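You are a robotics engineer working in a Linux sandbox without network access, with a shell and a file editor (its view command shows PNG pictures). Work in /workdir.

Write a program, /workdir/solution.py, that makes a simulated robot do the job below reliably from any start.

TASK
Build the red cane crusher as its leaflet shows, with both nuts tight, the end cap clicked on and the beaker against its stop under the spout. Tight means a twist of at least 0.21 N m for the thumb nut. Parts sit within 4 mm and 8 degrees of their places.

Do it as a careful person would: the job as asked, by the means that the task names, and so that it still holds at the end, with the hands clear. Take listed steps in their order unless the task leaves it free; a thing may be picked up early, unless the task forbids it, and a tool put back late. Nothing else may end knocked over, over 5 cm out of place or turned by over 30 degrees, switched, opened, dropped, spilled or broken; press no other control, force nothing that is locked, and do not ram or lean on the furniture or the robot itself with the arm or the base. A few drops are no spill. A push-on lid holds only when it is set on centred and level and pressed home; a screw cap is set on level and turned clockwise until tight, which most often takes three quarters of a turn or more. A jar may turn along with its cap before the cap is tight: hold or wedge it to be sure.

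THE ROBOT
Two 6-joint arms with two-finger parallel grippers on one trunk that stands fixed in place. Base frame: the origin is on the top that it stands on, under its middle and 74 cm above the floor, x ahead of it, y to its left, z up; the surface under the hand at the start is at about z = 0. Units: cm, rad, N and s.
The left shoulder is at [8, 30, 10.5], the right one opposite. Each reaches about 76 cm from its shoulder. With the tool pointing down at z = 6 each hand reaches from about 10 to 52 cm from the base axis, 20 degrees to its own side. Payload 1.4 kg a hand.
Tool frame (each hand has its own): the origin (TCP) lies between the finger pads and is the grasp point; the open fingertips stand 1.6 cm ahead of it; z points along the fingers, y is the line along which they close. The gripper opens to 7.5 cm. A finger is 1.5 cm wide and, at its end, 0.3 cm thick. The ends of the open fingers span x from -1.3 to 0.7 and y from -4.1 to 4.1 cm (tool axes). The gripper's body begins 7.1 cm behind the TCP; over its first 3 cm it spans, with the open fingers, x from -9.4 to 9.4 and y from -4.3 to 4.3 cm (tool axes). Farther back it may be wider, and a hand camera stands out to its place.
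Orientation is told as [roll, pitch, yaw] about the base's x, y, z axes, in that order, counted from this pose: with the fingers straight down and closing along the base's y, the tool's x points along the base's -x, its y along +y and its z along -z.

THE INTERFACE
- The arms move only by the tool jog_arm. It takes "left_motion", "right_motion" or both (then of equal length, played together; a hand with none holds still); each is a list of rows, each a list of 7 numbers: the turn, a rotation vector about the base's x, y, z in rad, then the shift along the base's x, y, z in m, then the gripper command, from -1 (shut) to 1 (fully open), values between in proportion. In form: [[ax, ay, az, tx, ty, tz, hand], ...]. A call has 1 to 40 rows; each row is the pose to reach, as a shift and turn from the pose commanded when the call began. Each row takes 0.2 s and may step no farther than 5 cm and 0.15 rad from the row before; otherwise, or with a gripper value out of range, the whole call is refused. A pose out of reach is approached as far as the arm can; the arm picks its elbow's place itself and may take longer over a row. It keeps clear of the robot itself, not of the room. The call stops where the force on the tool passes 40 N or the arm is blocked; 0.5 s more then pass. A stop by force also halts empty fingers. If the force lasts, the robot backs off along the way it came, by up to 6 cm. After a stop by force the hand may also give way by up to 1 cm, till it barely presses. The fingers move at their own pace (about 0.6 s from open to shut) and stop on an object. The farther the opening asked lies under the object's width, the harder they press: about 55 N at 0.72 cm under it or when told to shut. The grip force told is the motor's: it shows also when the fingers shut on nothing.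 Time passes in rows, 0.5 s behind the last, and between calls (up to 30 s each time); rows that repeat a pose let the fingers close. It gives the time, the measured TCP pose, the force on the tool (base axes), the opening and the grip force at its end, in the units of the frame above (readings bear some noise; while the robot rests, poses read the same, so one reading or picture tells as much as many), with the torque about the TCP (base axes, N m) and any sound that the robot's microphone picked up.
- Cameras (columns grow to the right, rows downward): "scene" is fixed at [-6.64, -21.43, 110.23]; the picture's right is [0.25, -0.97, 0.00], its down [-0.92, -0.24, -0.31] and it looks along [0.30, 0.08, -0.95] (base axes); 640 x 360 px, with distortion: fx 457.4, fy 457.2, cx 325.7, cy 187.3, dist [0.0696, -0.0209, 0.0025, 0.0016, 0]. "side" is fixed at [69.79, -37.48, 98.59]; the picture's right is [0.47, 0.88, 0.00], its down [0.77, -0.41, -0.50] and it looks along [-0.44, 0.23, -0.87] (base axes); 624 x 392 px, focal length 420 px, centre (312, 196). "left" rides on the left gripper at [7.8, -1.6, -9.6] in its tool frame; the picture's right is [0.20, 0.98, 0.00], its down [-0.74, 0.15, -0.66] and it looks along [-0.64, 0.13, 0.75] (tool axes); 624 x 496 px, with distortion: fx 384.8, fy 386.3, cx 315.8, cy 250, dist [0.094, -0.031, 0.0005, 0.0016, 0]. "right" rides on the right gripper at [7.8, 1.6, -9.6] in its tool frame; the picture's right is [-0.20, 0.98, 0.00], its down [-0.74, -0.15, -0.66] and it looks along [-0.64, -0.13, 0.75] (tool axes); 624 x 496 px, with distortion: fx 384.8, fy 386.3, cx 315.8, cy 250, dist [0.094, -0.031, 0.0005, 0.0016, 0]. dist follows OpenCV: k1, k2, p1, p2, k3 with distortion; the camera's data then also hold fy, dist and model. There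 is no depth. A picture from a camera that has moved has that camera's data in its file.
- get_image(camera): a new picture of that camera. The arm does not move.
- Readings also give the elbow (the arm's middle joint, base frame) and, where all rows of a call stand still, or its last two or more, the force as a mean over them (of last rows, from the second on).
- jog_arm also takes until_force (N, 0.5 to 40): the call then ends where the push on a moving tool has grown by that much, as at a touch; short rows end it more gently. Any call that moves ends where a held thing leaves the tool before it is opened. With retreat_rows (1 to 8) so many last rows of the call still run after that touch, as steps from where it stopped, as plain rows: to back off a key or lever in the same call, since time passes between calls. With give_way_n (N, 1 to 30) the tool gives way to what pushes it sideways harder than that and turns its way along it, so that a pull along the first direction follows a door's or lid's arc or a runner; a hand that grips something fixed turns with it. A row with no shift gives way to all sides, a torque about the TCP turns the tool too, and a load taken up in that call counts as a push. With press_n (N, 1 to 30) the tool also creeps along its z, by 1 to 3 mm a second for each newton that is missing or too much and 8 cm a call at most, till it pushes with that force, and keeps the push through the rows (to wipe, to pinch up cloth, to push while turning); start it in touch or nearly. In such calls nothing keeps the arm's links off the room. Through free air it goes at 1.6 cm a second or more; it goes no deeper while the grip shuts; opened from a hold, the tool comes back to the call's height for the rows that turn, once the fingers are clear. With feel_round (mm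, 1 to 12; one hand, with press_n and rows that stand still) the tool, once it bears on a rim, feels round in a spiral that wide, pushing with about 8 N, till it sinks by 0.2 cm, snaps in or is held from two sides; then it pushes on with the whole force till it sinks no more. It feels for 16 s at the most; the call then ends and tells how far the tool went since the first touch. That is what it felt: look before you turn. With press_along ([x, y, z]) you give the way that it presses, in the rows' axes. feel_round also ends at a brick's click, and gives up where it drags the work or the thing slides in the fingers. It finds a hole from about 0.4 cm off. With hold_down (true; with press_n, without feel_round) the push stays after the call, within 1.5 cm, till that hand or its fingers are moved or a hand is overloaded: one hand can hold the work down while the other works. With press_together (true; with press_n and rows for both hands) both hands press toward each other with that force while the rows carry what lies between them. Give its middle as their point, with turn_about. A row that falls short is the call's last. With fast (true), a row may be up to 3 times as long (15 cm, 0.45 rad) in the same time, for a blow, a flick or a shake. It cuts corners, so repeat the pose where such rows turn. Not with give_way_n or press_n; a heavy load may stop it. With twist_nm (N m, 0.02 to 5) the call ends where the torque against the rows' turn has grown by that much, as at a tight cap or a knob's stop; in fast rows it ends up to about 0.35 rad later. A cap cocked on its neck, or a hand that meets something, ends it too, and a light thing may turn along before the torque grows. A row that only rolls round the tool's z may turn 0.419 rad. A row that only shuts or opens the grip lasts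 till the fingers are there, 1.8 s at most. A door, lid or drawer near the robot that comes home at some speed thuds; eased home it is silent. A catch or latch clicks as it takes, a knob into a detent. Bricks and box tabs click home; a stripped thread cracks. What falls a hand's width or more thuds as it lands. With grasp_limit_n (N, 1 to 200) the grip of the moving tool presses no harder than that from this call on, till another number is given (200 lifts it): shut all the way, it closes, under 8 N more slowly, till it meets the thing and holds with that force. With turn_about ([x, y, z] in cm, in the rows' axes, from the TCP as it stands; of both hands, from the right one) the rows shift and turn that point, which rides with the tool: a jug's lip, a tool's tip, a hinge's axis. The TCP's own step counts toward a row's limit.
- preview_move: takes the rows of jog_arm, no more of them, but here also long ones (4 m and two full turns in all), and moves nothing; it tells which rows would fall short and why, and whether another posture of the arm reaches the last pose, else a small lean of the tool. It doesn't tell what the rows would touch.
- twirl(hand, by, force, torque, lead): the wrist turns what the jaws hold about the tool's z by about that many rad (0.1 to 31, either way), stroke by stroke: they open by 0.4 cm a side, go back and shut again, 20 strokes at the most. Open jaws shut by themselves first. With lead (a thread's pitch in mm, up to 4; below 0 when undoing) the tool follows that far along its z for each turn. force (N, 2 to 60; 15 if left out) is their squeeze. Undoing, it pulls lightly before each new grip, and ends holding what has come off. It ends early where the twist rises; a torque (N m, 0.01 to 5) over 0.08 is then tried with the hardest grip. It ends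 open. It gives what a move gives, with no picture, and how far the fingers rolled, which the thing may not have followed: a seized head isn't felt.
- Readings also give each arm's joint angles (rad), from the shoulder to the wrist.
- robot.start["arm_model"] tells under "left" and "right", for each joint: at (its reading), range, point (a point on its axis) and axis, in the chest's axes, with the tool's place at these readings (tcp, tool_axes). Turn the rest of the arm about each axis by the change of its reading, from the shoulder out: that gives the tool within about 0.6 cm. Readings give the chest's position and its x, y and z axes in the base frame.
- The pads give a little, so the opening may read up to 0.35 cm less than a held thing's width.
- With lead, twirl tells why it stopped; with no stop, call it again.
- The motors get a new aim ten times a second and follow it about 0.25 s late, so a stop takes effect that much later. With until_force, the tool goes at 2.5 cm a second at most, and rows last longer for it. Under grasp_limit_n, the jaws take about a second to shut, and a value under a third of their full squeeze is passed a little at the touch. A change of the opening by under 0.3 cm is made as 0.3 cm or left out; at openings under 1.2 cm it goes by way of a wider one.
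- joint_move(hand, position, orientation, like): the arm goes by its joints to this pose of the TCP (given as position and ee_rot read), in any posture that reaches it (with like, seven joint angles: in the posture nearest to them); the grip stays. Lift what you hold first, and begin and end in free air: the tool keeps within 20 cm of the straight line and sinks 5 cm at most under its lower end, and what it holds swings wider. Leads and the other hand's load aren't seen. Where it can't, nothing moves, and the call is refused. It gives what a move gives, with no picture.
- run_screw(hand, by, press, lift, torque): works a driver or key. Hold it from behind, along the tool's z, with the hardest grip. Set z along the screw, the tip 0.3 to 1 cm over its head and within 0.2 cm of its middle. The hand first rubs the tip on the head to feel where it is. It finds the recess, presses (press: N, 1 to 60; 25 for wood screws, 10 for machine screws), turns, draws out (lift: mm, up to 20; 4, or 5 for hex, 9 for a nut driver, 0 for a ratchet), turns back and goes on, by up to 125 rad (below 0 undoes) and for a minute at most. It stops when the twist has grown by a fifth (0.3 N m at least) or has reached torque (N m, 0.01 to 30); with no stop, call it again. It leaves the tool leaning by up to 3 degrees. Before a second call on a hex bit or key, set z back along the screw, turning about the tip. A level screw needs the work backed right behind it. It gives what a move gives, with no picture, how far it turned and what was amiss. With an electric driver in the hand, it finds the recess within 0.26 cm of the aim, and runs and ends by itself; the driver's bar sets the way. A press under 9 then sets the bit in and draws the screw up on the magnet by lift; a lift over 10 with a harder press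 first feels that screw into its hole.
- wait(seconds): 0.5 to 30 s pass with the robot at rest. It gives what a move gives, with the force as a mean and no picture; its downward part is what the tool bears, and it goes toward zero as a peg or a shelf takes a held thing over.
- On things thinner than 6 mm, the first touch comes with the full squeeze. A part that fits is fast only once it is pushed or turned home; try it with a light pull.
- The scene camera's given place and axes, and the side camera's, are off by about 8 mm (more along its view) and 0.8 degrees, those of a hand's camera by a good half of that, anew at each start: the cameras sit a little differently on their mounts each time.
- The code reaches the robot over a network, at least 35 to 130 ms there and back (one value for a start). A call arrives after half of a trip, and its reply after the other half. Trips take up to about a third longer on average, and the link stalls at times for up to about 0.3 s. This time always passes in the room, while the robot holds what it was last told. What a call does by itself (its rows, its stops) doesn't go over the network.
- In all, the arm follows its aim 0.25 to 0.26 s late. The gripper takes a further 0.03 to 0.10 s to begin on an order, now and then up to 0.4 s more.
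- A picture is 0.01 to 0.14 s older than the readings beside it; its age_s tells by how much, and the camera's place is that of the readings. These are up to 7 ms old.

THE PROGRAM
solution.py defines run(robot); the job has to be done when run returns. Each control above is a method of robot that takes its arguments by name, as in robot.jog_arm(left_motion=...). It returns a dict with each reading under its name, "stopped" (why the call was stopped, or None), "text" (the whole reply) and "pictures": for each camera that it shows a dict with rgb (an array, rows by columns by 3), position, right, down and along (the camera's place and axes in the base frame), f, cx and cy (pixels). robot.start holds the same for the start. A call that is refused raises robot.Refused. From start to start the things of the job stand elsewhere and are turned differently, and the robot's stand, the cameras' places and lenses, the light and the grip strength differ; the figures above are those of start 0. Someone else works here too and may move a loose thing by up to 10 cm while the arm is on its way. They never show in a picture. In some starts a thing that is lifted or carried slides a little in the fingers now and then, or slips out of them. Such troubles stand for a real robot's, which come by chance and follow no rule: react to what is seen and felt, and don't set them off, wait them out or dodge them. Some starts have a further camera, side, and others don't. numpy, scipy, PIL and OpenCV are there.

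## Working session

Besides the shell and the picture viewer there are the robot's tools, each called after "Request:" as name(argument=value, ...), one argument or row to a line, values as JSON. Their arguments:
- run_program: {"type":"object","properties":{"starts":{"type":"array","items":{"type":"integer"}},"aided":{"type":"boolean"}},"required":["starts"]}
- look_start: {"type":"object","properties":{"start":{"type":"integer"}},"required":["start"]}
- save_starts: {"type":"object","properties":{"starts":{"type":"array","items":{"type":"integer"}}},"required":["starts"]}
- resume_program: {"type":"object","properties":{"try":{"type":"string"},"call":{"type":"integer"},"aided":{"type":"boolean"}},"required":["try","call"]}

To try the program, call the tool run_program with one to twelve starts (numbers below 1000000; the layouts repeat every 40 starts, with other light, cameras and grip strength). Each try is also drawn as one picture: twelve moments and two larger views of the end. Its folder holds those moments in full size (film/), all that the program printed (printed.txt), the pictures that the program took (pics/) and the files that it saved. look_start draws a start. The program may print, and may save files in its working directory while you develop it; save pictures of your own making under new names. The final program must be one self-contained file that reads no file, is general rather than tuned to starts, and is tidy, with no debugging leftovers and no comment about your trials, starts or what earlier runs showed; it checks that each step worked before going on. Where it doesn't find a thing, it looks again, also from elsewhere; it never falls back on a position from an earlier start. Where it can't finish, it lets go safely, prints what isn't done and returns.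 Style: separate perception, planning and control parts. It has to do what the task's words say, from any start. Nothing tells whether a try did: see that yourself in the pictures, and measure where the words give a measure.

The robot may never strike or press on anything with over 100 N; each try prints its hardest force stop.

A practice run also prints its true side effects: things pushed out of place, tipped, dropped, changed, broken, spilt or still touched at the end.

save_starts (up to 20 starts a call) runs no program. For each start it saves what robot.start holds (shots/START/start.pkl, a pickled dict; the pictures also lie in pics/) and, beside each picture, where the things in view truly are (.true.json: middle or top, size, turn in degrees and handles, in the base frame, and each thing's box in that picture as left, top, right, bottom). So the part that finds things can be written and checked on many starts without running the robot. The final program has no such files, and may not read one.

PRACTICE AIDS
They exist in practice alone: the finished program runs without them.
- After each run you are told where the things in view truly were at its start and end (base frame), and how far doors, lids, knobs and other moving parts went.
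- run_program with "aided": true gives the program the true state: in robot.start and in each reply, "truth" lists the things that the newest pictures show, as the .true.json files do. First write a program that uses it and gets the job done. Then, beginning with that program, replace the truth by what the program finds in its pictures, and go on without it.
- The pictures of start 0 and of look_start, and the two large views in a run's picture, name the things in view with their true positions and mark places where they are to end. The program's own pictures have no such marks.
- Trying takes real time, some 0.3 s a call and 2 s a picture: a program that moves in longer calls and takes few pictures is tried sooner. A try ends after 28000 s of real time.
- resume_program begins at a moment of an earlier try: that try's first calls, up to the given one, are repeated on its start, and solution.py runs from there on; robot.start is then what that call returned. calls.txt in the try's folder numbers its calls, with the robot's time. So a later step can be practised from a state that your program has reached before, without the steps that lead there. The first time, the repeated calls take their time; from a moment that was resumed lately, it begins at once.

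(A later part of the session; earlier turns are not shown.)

```bash
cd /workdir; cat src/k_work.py
```

```text
class Worker(Scout):
    """Takes parts up and sets them down, guided by the hands' cameras. `tried` is the hand that last set about such a
    thing, with its posture."""
    tried = None

    def sighted(self, part, picture, span, lying):
        """Corrects the pose of a part, lying or in the air, by a fresh picture. Tells whether that shows it."""
        fit, frame = find_nearby(part, picture, self.scene.screens([part]), span, lying)
        moved = carry(frame.at, part.kind.shape.middle) - part.middle()
        log("sighted", part.kind.name, moved, fit)
        if fit > 0.45 or fit > 0.24 and norm(moved) < 0.4:
            part.frame = frame
        return part.frame is frame

    def take(self, leg, alone=True):
        """Shuts a hand on a part in a leg's hold. Unless it is `alone`, the other arm has to stay where it is."""
        part, hand, drive = leg.part, leg.hand, self.drive
        grasp = part.frame.world() @ leg.hold
        self.tried = hand, self.arms[hand].joints_for(grasp)
        opening, back = self.approach(hand, part, leg.grip, grasp)
        self.go(hand, self.arms[hand].joints_for(shifted(grasp, back)), opening, alone)
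        for share, span in ((0.3, 1.0), (0.0, 0.3)):
            before = part.frame.world()
            if not (self.sighted(part, drive.picture(hand), span, alone) or part.seat or not alone):
                raise Missed(f"the {part.kind.name} is not where it was")
            grasp = follows(part.kind, before, part.frame.world(), leg.grip.point) @ grasp
            drive.reach(hand, shifted(grasp, share * back))
        log("at grasp", step_between(drive.tool(hand), grasp)[3:])
        self.close_on(hand, part, leg.grip)

    def pick(self, leg):
        shift = way_off(self.scene, leg.part)
        try:
            self.take(leg)
        except Missed:
            self.withdraw(leg.hand)
            self.forget(leg.part)
            raise
        self.drive.load[leg.hand] = leg.part.kind.mass
        self.drive.reach(leg.hand, shifted(self.drive.tool(leg.hand), shift))

    def hand_over(self, leg):
        """Passes a held part to the other hand, which takes it in a leg's hold."""
        drive, part, taker, giver = self.drive, leg.part, leg.hand, OTHER[leg.hand]
        self.check_hold(giver)
        holds = {giver: inverse(self.in_tool(giver)), taker: leg.hold}
        spaces = {hand: Space(self.arms[hand], self.riding(hand), self.scene.solids()) for hand in HANDS}
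        self.go(giver, self.arms[giver].joints_for(meeting_pose(spaces, holds, self.rng) @ holds[giver]))
        self.check_hold(giver)
        at, riding = drive.tool(giver) @ self.in_tool(giver), self.held.pop(giver).frame
        part.loosen(at)
        self.scene.parts.append(part)
        try:
            self.take(leg, False)
        except Trouble:
            with contextlib.suppress(Trouble):
                self.withdraw(taker)
            self.scene.parts.remove(part)
            part.frame, self.held[giver] = riding, part
            raise
        drive.load[taker] = part.kind.mass
        drive.relax(giver)
        drive.fingers(giver, FULL_OPENING)
        drive.reach(giver, drive.tool(giver) @ pose(-5 * Z))
        self.park(giver)

    def check_hold(self, hand, least=0.14):
        """Finds the held part's pose in the fingers; returns the picture that told it."""
        part = self.held[hand]
        if not self.holds(hand):
            raise Trouble(f"the {part.kind.name} has slipped from the fingers")
        picture = self.drive.picture(hand)
        if find_in_hand(part, picture, self.arms[hand].mount()) < least:
            raise Trouble(f"the {part.kind.name} has shifted in the fingers")
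        return picture

    def put(self, hand, rests):
        """Sets the held part down on the table, in the first of the rests that the hand can take it to."""
        drive, arm, kind = self.drive, self.arms[hand], self.held[hand].kind
        self.check_hold(hand, -1.0)
        turns = np.zeros(1) if kind.fold == 1 else np.arange(72) * np.pi / 36
        for let_go, lying in rests:
            with contextlib.suppress(Trouble):
                at = best_pose(arm, self.scene.solids(), self.in_tool(hand), drive.opening(hand) + 0.9,
                               let_go @ spin(turns), (0.1 * Z, 2.5 * Z))
                break
        else:
            raise Trouble(f"no place to set the {kind.name} down")
        tool = at @ inverse(self.in_tool(hand))
        self.tried = hand, arm.joints_for(tool)
        self.go(hand, arm.joints_for(shifted(tool, 2.5 * Z)))
        drive.reach(hand, shifted(tool, -0.25 * Z), 3.0)
        log("put", step_between(tool, drive.tool(hand))[3:])
        part = self.let_go(hand, 1.4)
        drive.play(hand, [drive.wish[hand]] * 4)
        part.frame.at = lying @ inverse(let_go) @ at if kind.fold == 1 else lying
        self.withdraw(hand)
        if not np.allclose(let_go, lying):
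            self.forget(part)

    def put_aside(self, hand):
        part = self.held[hand]
        self.put(hand, itertools.chain(rests_for(self.scene, part), topples_for(self.scene, part, self.rng)))


class Fitting:
    """Brings the part that a hand holds into its seat, while the other hand's camera watches."""

    def __init__(self, worker, hand, seat):
        self.worker, self.hand, self.seat = worker, hand, seat
        self.drive, self.scene, self.arm, self.part = worker.drive, worker.scene, worker.arms[hand], worker.held[hand]
        self.out = self.scene.base.frame.at[:3, :3] @ seat.out
        self.seated, self.watched = None, False

    def mesh_turn(self, at):
        """The least turn with which a gear in a pose meshes with the gear on the long shaft."""
        mate = next((part for part in self.scene.parts if part.kind is GEAR and part.seat
                     and part.seat.shaft is ROLL_SEATS[0]), None)
        if mate is None or self.seat.kind is not GEAR:
            return 0.0
        between = np.arctan2(*(at[:3, 3] - mate.middle())[1::-1])
        return wrap(2 * between - yaw_of(mate.frame.world()) - yaw_of(at) + np.pi / 12, np.pi / 6)

    def posture(self, distance):
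        return self.arm.joints_for(shifted(self.seated, distance * self.out))

    def arrive(self):
        """Takes the part to where it waits before the first gate, and the other camera to a view of it."""
        worker, hand, seat = self.worker, self.hand, self.seat
        worker.check_hold(hand)
        turns = np.zeros(1) if seat.kind.fold == 1 else np.arange(96) * np.pi / 48
        poses = self.scene.base.frame.at @ pose(seat.place) @ spin(turns)
        poses = poses @ spin(np.array([self.mesh_turn(at) for at in poses]))
        at = best_pose(self.arm, self.scene.solids(), worker.in_tool(hand), self.drive.opening(hand), poses,
                       way_in(self.scene, seat))
        self.seated = at @ inverse(worker.in_tool(hand))
        worker.tried = hand, self.posture(seat.gates[0])
        waiting = np.array([self.posture(seat.gates[0] + more) for more in (0.8, 1.1, 1.4, 1.7)])
        merits = worker.space(hand).clearance(waiting, 0.8) + 0.02 * np.arange(4) * (self.arm.room(waiting) > 0.04)
        worker.go(hand, waiting[merits.argmax()])
        self.watch(at)

    def watch(self, at):
        worker, hand, other, seat = self.worker, self.hand, OTHER[self.hand], self.seat
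        postures = [self.drive.joints(hand), self.posture(seat.gates[0] / 2), self.posture(seat.drop)]
        middles, radii = (np.concatenate(each) for each in zip(*[worker.balls(hand, q) for q in postures]))
        space = Space(worker.arms[other], hand_balls(other, FULL_OPENING), self.scene.solids(), (middles, radii))
        places = [(x, 0, 0) for x, _ in STUDS] if seat.kind is PLATE else heading(np.arange(4) * np.pi / 2) * 0.7
        points = np.concatenate([carry(at, places) + (gate + more) * self.out
                                 for gate, more in ((seat.gates[0], 0.8), (seat.gates[0], 0.0), (seat.gates[-1], 0.0))])
        eye = carry(self.drive.tool(hand), self.arm.mount()[:3, 3])
        for q in side_views(space, self.drive.lenses[other], self.drive.balls(hand), points, eye, self.scene.screens(),
                            self.drive.joints(other), worker.rng):
            with contextlib.suppress(Trouble):
                if travel_between(q, self.drive.joints(other)) > 0.02:
                    worker.go(other, q, FULL_OPENING, tidy=False)
                self.watched = True
                return
        worker.make_room(hand, postures)

    def measure(self, gate):
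        """Finds in fresh pictures the tool's pose, as the arm's model has it, in which the part is seated."""
        part, seat, base = self.part, self.seat, self.scene.base
        pictures = [self.worker.check_hold(self.hand)]
        if self.watched:
            pictures.append(self.drive.picture(OTHER[self.hand]))
        modelled = pictures[0].frame.at
        if find_crusher(self.scene, pictures, part)[base][0] < 0.3:
            raise Trouble("the crusher is not where it was")
        into_model = modelled @ inverse(pictures[0].frame.at)
        goal = base.frame.at @ pose(seat.place)
        if seat.shaft and gate == seat.gates[0]:
            top = seat.place[2] + gate - seat.shaft.place[2]
            goal = shifted(goal, (carry(self.scene.fitted(seat.shaft).frame.world(), top * Z) - goal[:3, 3]) * [1, 1, 0])
        at = inverse(goal) @ part.frame.world()
        log("off", at[:3, 3], "tilt", at[:2, 2] / DEG, "yaw", yaw_of(at) / DEG)
        move = follows(part.kind, part.frame.world(), goal, (0, 0, 0))
        move = turn_about(goal[:3, 3], rot_about(Z, self.mesh_turn(move @ part.frame.world()))) @ move
        self.seated = into_model @ move @ inverse(into_model) @ self.drive.tool(self.hand)

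    def offset(self):
        """How far the part has still to go along its way, and its shift across the way."""
        origin = self.worker.in_tool(self.hand)[:3, 3]
        offset = carry(self.drive.tool(self.hand), origin) - carry(self.seated, origin)
        return offset @ self.out, offset - (offset @ self.out) * self.out

    def slide(self, distance):
        """Moves the part on to a distance from its seat, a short way at a time, till something stops it."""
        while True:
            aim = max(distance, self.offset()[0] - 1.8)
            self.drive.reach(self.hand, shifted(self.seated, aim * self.out), 3.5)
            log("slide", aim, *self.offset(), self.drive.readings[self.hand + "_ft_force"])
            if aim == distance or self.offset()[0] > aim + 1.0:
                return

    def enter(self, gate):
        """Gets the part past one of its seat's gates."""
        drive, hand, seat, trim = self.drive, self.hand, self.seat, np.zeros(3)
        first = gate == seat.gates[0]
        if not first:
            self.slide(gate + 0.5)
        for attempt in range(12):
            if attempt % 2 == 0 and (first or attempt or seat.kind in (GEAR, PLATE)):
                self.measure(gate)
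            top = next((h for h in (1.2, 0.9, 0.6) if self.arm.room(self.posture(gate + h)) > 0.02), 0.4)
            top, low = gate + min(top, 1.2 if first else 0.6), max(gate - 0.7, seat.drop - 0.2)
            up = drive.line(hand, shifted(self.seated, trim + top * self.out), step=0.7)
            down = drive.line(hand, shifted(self.seated, trim + low * self.out), self.arm.tool(up[-1]), 0.5)
            drive.play(hand, [*up, up[-1], *down])
            if gate - 0.35 <= self.offset()[0] < gate - 0.05:
                drive.reach(hand, shifted(self.seated, trim + (low - 0.35) * self.out), 2.5)
            left, aside = self.offset()
            log("peck", gate, left, aside, drive.readings[hand + "_ft_force"], drive.opening(hand))
            if left < gate - 0.35:
                return
            trim -= 0.5 * aside
        raise Trouble(f"the {seat.kind.name} does not go in")

    def insert(self):
        """Brings the part into its seat and lets it go. If it does not go in, it is drawn back."""
        worker, seat = self.worker, self.seat
        self.arrive()
        self.drive.sounds.clear()
        try:
            for gate in seat.gates:
                self.enter(gate)
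            self.slide(seat.drop - 0.25)
            if seat.kind is CAP:
                self.press()
        except Trouble as trouble:
            log("  in fitting:", trouble)
            if worker.holds(self.hand):
                self.drive.push[self.hand] = np.zeros(3)
                self.drive.reach(self.hand, shifted(self.seated, (seat.gates[0] + 0.8) * self.out), 3.5)
                raise
        worker.let_go(self.hand).sit(seat, self.scene.base)
        worker.withdraw(self.hand)

    def press(self):
        """Pushes the part home, harder and harder, till it snaps."""
        drive, hand = self.drive, self.hand
        for force in range(6, 52, 3):
            if {"snap", "click"} & {*drive.sounds}:
                return
            drive.push[hand] = -force * self.out
            drive.play(hand, [self.posture(0.0)] * 3)
            log("press", force, *self.offset(), drive.readings[hand + "_ft_force"], drive.sounds)
        raise Trouble(f"the {self.seat.kind.name} does not snap on")


class Screwing:
    """Turns a thumb nut down its stud, stroke by stroke, with a leaning hand."""
    OPEN, TWIST = 4.1, 0.42

    def __init__(self, worker, nut):
        self.worker, self.drive, self.scene, self.nut = worker, worker.drive, worker.scene, nut
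        self.at = self.scene.base.frame.at @ pose((*nut.seat.place[:2], PLATE_TOP + 0.2))
        solids = self.scene.solids([nut])
        plans = {hand: longest_stroke(Space(worker.arms[hand], hand_balls(hand, self.OPEN), solids), self.at)
                 for hand in HANDS}
        self.hand = min(plans, key=lambda hand: plans[hand][0])
        self.tools = plans[self.hand][1]
        if self.tools is None:
            raise Trouble("no hand can turn the thumb nut")
        self.arm = worker.arms[self.hand]
        log("stroke", self.hand, 7.5 * (len(self.tools) - 1), np.arccos(-self.tools[0][2, 2]) / DEG, plans[self.hand][0])

    def sight(self):
        """Finds the nut's height over the plate, and sets the stroke about the nut as the hand's camera sees it."""
        picture = self.drive.picture(self.hand)
        modelled, self.nut.frame.cov = picture.frame.at, doubt(np.array([0.5, 0.5, 1]) * DEG, (0.03, 0.03, 0.3))
        find_crusher(self.scene, [picture])
        at = modelled @ inverse(picture.frame.at) @ self.scene.base.frame.at
        shift = carry(at, (*self.nut.seat.place[:2], PLATE_TOP + 0.2)) - self.at[:3, 3]
        self.at, self.tools = shifted(self.at, shift), shifted(self.tools, shift)
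        log("nut", shift, self.nut.frame.at[2, 3] - PLATE_TOP)
        return self.nut.frame.at[2, 3] - PLATE_TOP

    def arrive(self):
        worker, grasp = self.worker, self.tools[len(self.tools) // 2]
        worker.tried = self.hand, self.arm.joints_for(grasp)
        worker.make_room(self.hand, self.arm.joints_for(self.tools))
        back = worker.approach(self.hand, self.nut, NUT.grips[0], grasp)[1]
        worker.go(self.hand, self.arm.joints_for(shifted(grasp, back)), self.OPEN)
        self.sight()
        self.drive.reach(self.hand, self.tools[len(self.tools) // 2])
        self.swing_back()

    def postures(self, step):
        """The stroke's postures, a step of turn apart."""
        turns = -np.arange(0, (len(self.tools) - 1) * np.pi / 24, step)
        return self.arm.joints_for(turn_about(self.at[:3, 3], rot_about(Z, turns)) @ self.tools[0])

    def swing_back(self):
        """Opens the fingers and takes them back to the stroke's start."""
        self.drive.relax(self.hand)
        self.drive.fingers(self.hand, self.OPEN)
        postures = self.postures(7.5 * DEG)
        self.drive.play(self.hand, postures[travel_between(postures, self.drive.joints(self.hand)).argmin()::-1])

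    def grip(self):
        self.drive.fingers(self.hand, 2.0)
        if not 2.4 < self.drive.opening(self.hand) < 3.2:
            self.drive.fingers(self.hand, self.OPEN)
            raise Trouble("the fingers did not get the thumb nut")

    def twist(self):
        return self.drive.readings[f"{self.hand}_moment"][2]

    def run_down(self):
        """Turns the nut till it bears on the plate. Returns the twist that the arm reads when the nut runs free."""
        free, height, turned = [0.05], self.sight(), 0.0
        for _ in range(90):
            self.grip()
            stopped = self.drive.play(self.hand, self.postures((6 if height > 0.25 else 3) * DEG), twist_nm=0.25)
            free += [self.twist()] * (not stopped)
            self.swing_back()
            turned += len(self.tools) * np.pi / 24
            if stopped or turned > 2.5 * np.pi:
                before, height, turned = height, self.sight(), 0.0
                if stopped and height < 0.1:
                    return np.median(free)
                if not stopped and height > max(before - 0.04, 0.3):
                    break
        if height > THREAD - 0.15:
            self.nut.loosen(self.nut.frame.world())
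        raise Trouble("the thumb nut does not run down its stud")

    def tighten(self):
        self.arrive()
        wanted = self.run_down() + self.TWIST
        for _ in range(4):
            self.grip()
            for posture in self.postures(2 * DEG):
                if self.drive.play(self.hand, [posture] * 2) or self.twist() > wanted:
                    break
            twist = self.twist()
            log("twist", twist, wanted)
            self.drive.relax(self.hand)
            self.drive.fingers(self.hand, self.OPEN)
            if twist > wanted:
                self.nut.frame.at, self.nut.frame.cov = pose((*self.nut.seat.place[:2], PLATE_TOP)), doubt(0.01, 0.03)
                return
            self.swing_back()
        raise Trouble("the thumb nut does not get tight")
```

```bash
cd /workdir; cat src/c_shape.py
```

```text
# ======================================================================================================================
# The kit
# ======================================================================================================================

class Shape:
    """A part as solids: `rough` ones to keep clear of, `fine` ones whose edges are matched with pictures."""

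    def __init__(self, fine, rough=None, rings=(), lines=(), pitch=0.16):
        """Further edges may be given: `rings` as (x, y, z, radius, outward z), `lines` as (a, b, outward)."""
        self.fine, self.rough, self.pitch = fine, rough or fine, pitch
        rows = np.concatenate([edge for solid in fine if not solid.smooth for edge in self._edges_of(solid)])
        turn = np.linspace(0, 2 * np.pi, 8, endpoint=False)[:, None] + np.pi / 8
        around = np.cos(turn) * rows[:, None, 6:9] + np.sin(turn) * np.cross(rows[:, 3:6], rows[:, 6:9])[:, None]
        free = ~np.any([solid.holds(rows[:, None, :3] + 0.04 * around) for solid in fine], 0)
        rows[:, 6:9] = unit((around * free[..., None]).sum(1))
        rows = [rows[np.isin(free.sum(1), (1, 2, 3, 5, 6, 7))]]
        for x, y, z, radius, outward in rings:
            rows.append(self._ring((x, y), radius, z))
            rows[-1][:, 6:9] = outward * Z
        self.sides = [(s, inverse(s.at), self._line(*(np.outer((-1, 1), Z) * s.half), X)) for s in fine if s.round]
        self.creases = np.concatenate(rows + [self._line(*np.array(line, float)) for line in lines])
        points = self.creases[:, :3]
        self.middle = (points.min(0) + points.max(0)) / 2
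        self.size = norm(points - self.middle).max()

    def _ring(self, middle, radius, z):
        count = max(14, int(2 * np.pi * radius / self.pitch))
        out = heading(np.arange(count) * 2 * np.pi / count)
        return np.c_[(*middle, z) + radius * out, np.cross(Z, out), out, np.full(count, 2 * np.pi * radius / count)]

    def _line(self, a, b, out):
        count = int(norm(b - a) / self.pitch + 0.013) + 1
        share = (np.arange(count)[:, None] + 0.5) / count
        return np.c_[a + (b - a) * share, np.tile([*unit(b - a), *out, norm(b - a) / count], (count, 1))]

    @staticmethod
    def placed(rows, t):
        turned = (rows[:, :9].reshape(-1, 3) @ t[:3, :3].T).reshape(-1, 9)
        turned[:, :3] += t[:3, 3]
        return np.hstack([turned, rows[:, 9:]])

    def _edges_of(self, solid):
        circles = list(solid.bores) + [(0, 0, solid.half[0])] * solid.round
        edges = [self._ring((x, y), r, end * solid.half[2]) for x, y, r in circles for end in (-1, 1)]
        if not solid.round:
            for axis, a, b in itertools.product(range(3), (-1, 1), (-1, 1)):
                ends = [np.roll([end, a, b], axis) * solid.half for end in (-1, 1)]
                edges.append(self._line(*ends, np.roll(Y, axis)))
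        return [self.placed(rows, solid.at) for rows in edges]

    def edges(self, eye):
        """Rows (point, tangent, outward direction, length) of the creases and of the outlines seen from `eye`."""
        rows = [self.creases]
        for solid, into, line in self.sides:
            x, y, _ = carry(into, eye)
            swing = np.arccos(min(1.0, solid.half[0] / np.hypot(x, y)))
            for angle in np.arctan2(y, x) + np.array([-swing, swing]):
                side = line.copy()
                side[:, 6:8] = np.cos(angle), np.sin(angle)
                side[:, :2] = side[:, 6:8] * solid.half[0]
                rows.append(self.placed(side, solid.at))
        return np.concatenate(rows)


@dataclass(eq=False)
class Grip:
    """The fingers close across `width` about a point of a part, which then lies about `depth` ahead of the TCP. Where
    `past` is given, the fingertips reach just so far past that point along the part's axis, from its top and from its
    bottom. With `slack`, the part may turn in the fingers and so be narrower by that much."""
    point: tuple
    width: float
    depth: float = 1.0
    past: tuple = None
    effort: float = 0.0
    turns: int = 24
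    slack: float = 0.0


@dataclass(eq=False)
class Kind:
    """A kind of part, with its z along its axis. `signs` tell how it looks, its tints first, `rests` the tilts about its x
    in which it lies, and `fold` tells how often it repeats about its axis (0 if it is round). `puts` holds the tilts in
    which it may be let go on the table, each with the tilt that it then takes."""
    name: str
    shape: Shape
    signs: tuple = ()
    rests: tuple = (0,)
    fold: int = 0
    grips: tuple = ()
    puts: tuple = ((0, 0),)
    mass: float = 0.02

    def __post_init__(self):
        rim = np.concatenate([heading(np.arange(16) * np.pi / 8) + end * Z for end in (-1, 1)])
        self.hulls = [carry(s.at, (rim if s.round else lattice(*[(-1, 1)] * 3)) * s.half) for s in self.shape.rough]
        self.corners = np.concatenate(self.hulls)
        self.balls = np.concatenate([_balls_of(solid) for solid in self.shape.rough])
        self.centre = np.average([s.at[:3, 3] for s in self.shape.rough], 0, [s.half.prod() for s in self.shape.rough])

    def resting(self, axes, middle, level):
        """The pose in which the part, so turned, stands on a level with its middle over a point."""
        origin = np.r_[middle[:2], 0] - axes @ self.shape.middle
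        origin[2] = level - (self.corners @ axes[2]).min()
        return pose(origin, axes)


def _balls_of(solid):
    radius = min(solid.half.min(), 1.2)
    counts = np.ceil(2 * (solid.half - radius) / max(radius, 0.6) - 0.01).astype(int) + 1
    points = lattice(*[np.linspace(radius - half, half - radius, n) for half, n in zip(solid.half, counts)])
    if solid.round:
        points[:, :2] *= np.abs(points[:, :2]).max(1, keepdims=True) / np.maximum(norm(points[:, :2], True), 1e-9)
    return np.c_[carry(solid.at, points), np.full(len(points), 1.15 * radius)]


SOCKETS = ((-3.1, 1.55), (3.1, 1.55), (0.0, 4.85))
STUDS = ((-8.2, 3.2), (8.2, 3.2))
BOARD_TOP, BASE_TOP, TRAY_FLOOR, SOCKET_TOP, STUD_TOP = 1.2, 1.6, 8.0, 9.2, 18.6
PLATE_TOP, THREAD = 17.1, 0.75
STOP_MIDDLE = np.array([0.0, -5.62, 0.0])


def _base_shape():
    fine = [block((-11.5, 11.5), (-9, 9), (0, BASE_TOP)), block((-7, 7), (0.45, 5.95), (BASE_TOP, 7)),
            block((-10.5, 10.5), (-1.3, 7.7), (7, TRAY_FLOOR)), block((-1.3, 1.3), (-4, -1.3), (7.7, 7.95)),
            block((-10.5, 10.5), (7.4, 7.7), (TRAY_FLOOR, 8.7))]
    for side in (-1, 1):
        fine += [block((10.2 * side, 10.5 * side), (-1.3, 7.4), (TRAY_FLOOR, 8.7)),
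                 block((1.0 * side, 10.2 * side), (-1.3, -1.0), (TRAY_FLOOR, 8.7)),
                 block((1.1 * side, 1.3 * side), (-4, -1.3), (7.95, 8.2))]
    fine += [tube(0.4, TRAY_FLOOR, STUD_TOP, at=at) for at in STUDS]
    fine += [tube(1.41, TRAY_FLOOR, SOCKET_TOP, 0.92, at) for at in SOCKETS]
    stop = [block((2.63, 2.93), (-1.18, 1.18), (BASE_TOP, 2.35)).moved(pose(STOP_MIDDLE) @ spin(k * np.pi / 4))
            for k in range(5)]
    return Shape(fine, fine + stop, pitch=0.3)


def _roll_shape(top):
    return Shape([tube(0.59, 0, 1.5), tube(2.14, 1.5, 7.4), tube(0.59, 7.4, top)], pitch=0.2)


def _gear_shape():
    tooth = np.array([[1.82, -0.29, 0], [2.2, -0.23, 0], [2.55, -0.09, 0]])
    outline = np.concatenate([carry(spin(k * np.pi / 6), np.r_[tooth, tooth[::-1] * [1, -1, 1]]) for k in range(12)])
    sides = list(zip(outline, np.roll(outline, -1, 0)))
    teeth = [block((1.7, 2.45), (-0.15, 0.15), (0, 1), smooth=True).moved(spin(k * np.pi / 6)) for k in range(12)]
    return Shape([tube(1.2, 1, 2, 0.63), tube(1.82, 0, 1, 0.63, smooth=True)] + teeth,
                 [tube(1.2, 1, 2), tube(2.55, 0, 1)], rings=[(0, 0, 0, 0.6, -1)],
                 lines=[(a, b, unit(np.cross(b - a, Z))) for a, b in sides] + [(a + Z, b + Z, Z) for a, b in sides])


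def _crank_shape():
    end = (8.8, 0)
    arm = [tube(1.3, 0, 2, 0.62), block((1, 8.8), (-0.73, 0.73), (0.4, 1.3)), tube(1, 0, 1.6, at=end)]
    handle = [tube(r, z0, z1, at=end, smooth=True) for r, z0, z1 in ((0.85, 1.6, 2.8), (1.1, 2.8, 5.4), (1, 5.4, 6.25))]
    return Shape(arm + handle, arm + [tube(1.15, 1.6, 6.6, at=end)], rings=[(*end, 6.6, 0.6, 1)], pitch=0.2)


def _plate_shape():
    holes = [(x, y - 3.2, 0.46) for x, y in STUDS] + [(x, y - 3.2, 0.93) for x, y in SOCKETS]
    return Shape([block((-10, 10), (-3, 3), (0, 0.8), holes)], pitch=0.2)


def _stand_shape():
    """A leaflet's stand: the card leans towards +x, over the foot sheet, on two gussets."""
    lean = pose(axes=rot_about(Y, 25.3 * DEG))
    card, sheet = block((0, 0.3), (-21.1, 21.1), (0, 29.6)).moved(lean), block((0, 17.2), (-21.1, 21.1), (0, 0.25))
    tip, top = np.array([16.1, 0, 0.25]), carry(lean, (0.3, 0, 23))
    slope = pose(tip, rot_onto(Z, unit(top - tip)))
    gussets = [block((-deep, 0), (y - 0.15, y + 0.15), (low, high)).moved(slope)
               for y in (-12.7, 12.7) for deep, low, high in ((13, -1, 9), (8.5, 9, 15), (4, 15, 21.4))]
    return Shape([card, sheet], [card, sheet] + gussets, pitch=0.5,
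                 lines=[(top + y * Y, tip + y * Y, unit([1, 0, 0.3])) for y in (-12.7, 12.7)])


BASE = Kind("base", _base_shape())
BUSH = Kind("bush", Shape([tube(0.87, 0, 1.1, 0.63), tube(1.25, 1.1, 1.55, 0.63, smooth=True),
                           tube(1.25, 1.1, 1.7, 0.78)], [tube(0.87, 0, 1.1), tube(1.25, 1.1, 1.7)]),
            ("brass",), (0, 180, 71, 90), 0,
            [Grip((0, 0, 1.4), 2.5, past=(0.68, 0.18)), Grip((0, 0, 0.45), 1.74, past=(0.3, 0.5), effort=0.2),
             Grip((0, 0, 1.4), 2.5, 1.3, past=(0.1, 0.1), effort=5.0)],
            ((0, 0), (71, 71), (103, 71)))
SHORT_ROLL = Kind("short roll", _roll_shape(11.3), ("grey", "black", "ribbed", "thick"), (0, 90), 0,
                  [Grip((0, 0, 5.0), 4.28, 0.0), Grip((0, 0, 6.4), 4.28, 0.4), Grip((0, 0, 9.3), 1.18, 0.0, effort=0.3),
                   Grip((0, 0, 3.2), 4.28, 1.25, effort=6.0), Grip((0, 0, 5.6), 4.28, 1.25, effort=6.0),
                   Grip((0, 0, 8.6), 1.18, effort=4.0), Grip((0, 0, 10.6), 1.18, effort=4.0)],
                  ((90, 90),), 0.3)
LONG_ROLL = Kind("long roll", _roll_shape(14.4), SHORT_ROLL.signs, (0, 90), 0,
                 SHORT_ROLL.grips + [Grip((0, 0, 12.0), 1.18, 0.4, effort=0.4)], ((90, 90),), 0.3)
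ROLLS = (SHORT_ROLL, LONG_ROLL)
SLEEVE = Kind("sleeve", Shape([tube(0.94, 0, 8.3, 0.55)]), ("black", "grey", "thin"), (0, 90), 0,
              [Grip((0, 0, 6.6), 1.88, 0.4), Grip((0, 0, 4.2), 1.88)], ((0, 0), (90, 90)), 0.03)
PLATE = Kind("top plate", _plate_shape(), ("red",), (0,), 1,
             [Grip((x, 0, 0.4), 6.0, past=(0.65, 0.65), turns=2) for x in (0, -3, 3, -6.6, 6.6)]
             + [Grip((x, 0, 0.4), 6.0, past=(0.27, 0.27), effort=3.0, turns=2) for x in (0, -3, 3)], mass=0.17)
NUT = Kind("thumb nut", Shape([tube(0.87, 0, 0.5, 0.5), tube(1.47, 0.5, 1.5, 0.42)]), ("brass",), (0, 90, 55, 180), 0,
           [Grip((0, 0, 1.0), 2.9, past=(0.65, 0.35))], ((0, 0), (20, 0), (90, 90), (103, 90)))
GEAR = Kind("gear", _gear_shape(), ("black", "grey"), (0, 180, 24, 150), 12, [Grip((0, 0, 1.6), 2.4, past=(0.5, 0.3))],
            ((0, 0), (30, 0), (90, 90)), 0.03)
CRANK = Kind("crank", _crank_shape(), ("grey",), (0, 85, -85), 1,
             [Grip((0, 0, 1.3), 2.6, past=(0.9, 0.5)), Grip((8.8, 0, 4.2), 2.2, effort=4.0),
              Grip((8.8, 0, 3.3), 2.2, 1.3, effort=8.0)],
             ((0, 0), (89, 89), (-89, -89)), 0.06)
CAP = Kind("end cap", Shape([tube(1.2, 0, 1.25)], [tube(1.2, 0, 1.6)], rings=[(0, 0, 0, 0.66, -1)]), ("black",),
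           (0, 180, 90), 0, [Grip((0, 0, 0.75), 2.4, past=(0.5, 0.55))], ((0, 0), (20, 0), (90, 90), (103, 90)))
BEAKER = Kind("beaker", Shape([tube(2.52, 0, 0.2, smooth=True), tube(2.52, 0, 4.8, 2.37)], [tube(2.52, 0, 4.8)],
                              pitch=0.25), ("grey",), (0, 25, 90), 0,
              [Grip((0, 0, 3.4), 5.04, 0.4), Grip((0, 0, 4.2), 5.04, 1.25, effort=4.0, turns=48)],
              ((0, 0), (20, 0), (90, 90)))
TILE = block((-14, 14), (-14, 14), (0, BOARD_TOP))
BOARDS = {1: Shape([TILE] + [tube(1.6, BOARD_TOP, 2.9, 0.66, (9.05, y)) for y in (-8.5, 0, 8.5)], pitch=0.3),
          -1: Shape([TILE], [TILE] + [block((6.3, 13.7), (y - 0.5, y + 0.5), (1.2, 2.2)) for y in (-5, 5)], pitch=0.3)}
STAND = _stand_shape()


@dataclass(eq=False)
class Seat:
    """A part's place in the base's frame, to which it comes from the direction `out`. On its way it enters or passes
    something at each of the distances in `gates`, and it falls the last `drop` on its own. `shaft` is the seat of the
    roll over whose shaft it goes."""
    kind: Kind
    place: tuple
    gates: tuple
    drop: float = 0.0
    shaft: object = None
    out: tuple = (0, 0, 1)

    def offset(self, at):
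        """How far a part's pose lies before the seat, and how far beside its way."""
        offset = at[:3, 3] - self.place
        return offset @ self.out, norm(np.cross(offset, self.out))


ROLL_SEATS = [Seat(kind, (*at, 8.3), (1.5,)) for kind, at in zip((LONG_ROLL, SHORT_ROLL, SHORT_ROLL), SOCKETS[::-1])]


def _on_shaft(kind, roll, z, gates=(), drop=0.0):
    top = roll.place[2] + roll.kind.corners[:, 2].max()
    return Seat(kind, (*roll.place[:2], z), (top - z, *gates), drop, roll)


SEATS = ([Seat(BUSH, (*roll.place[:2], 8.1), (1.1,), 0.45) for roll in ROLL_SEATS] + ROLL_SEATS
         + [Seat(SLEEVE, (*at, TRAY_FLOOR), (STUD_TOP - TRAY_FLOOR,)) for at in STUDS]
         + [Seat(PLATE, (0, 3.2, 16.3), (6.4, 3.3, 2.3))]
         + [_on_shaft(BUSH, roll, 16.0, (1.1,), 0.45) for roll in ROLL_SEATS]
         + [Seat(NUT, (*at, PLATE_TOP + THREAD), (STUD_TOP - PLATE_TOP - THREAD,)) for at in STUDS]
         + [_on_shaft(GEAR, roll, 17.7, (1.0,) * (roll.kind is SHORT_ROLL)) for roll in ROLL_SEATS]
         + [_on_shaft(CRANK, ROLL_SEATS[0], 19.7), _on_shaft(CAP, ROLL_SEATS[0], 21.7),
            Seat(BEAKER, (0, -5.6, BASE_TOP + 0.1), (1.1,), out=(0, -0.995, 0.1))])
COUNTS = {seat.kind: sum(other.kind is seat.kind for other in SEATS) for seat in SEATS}
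```

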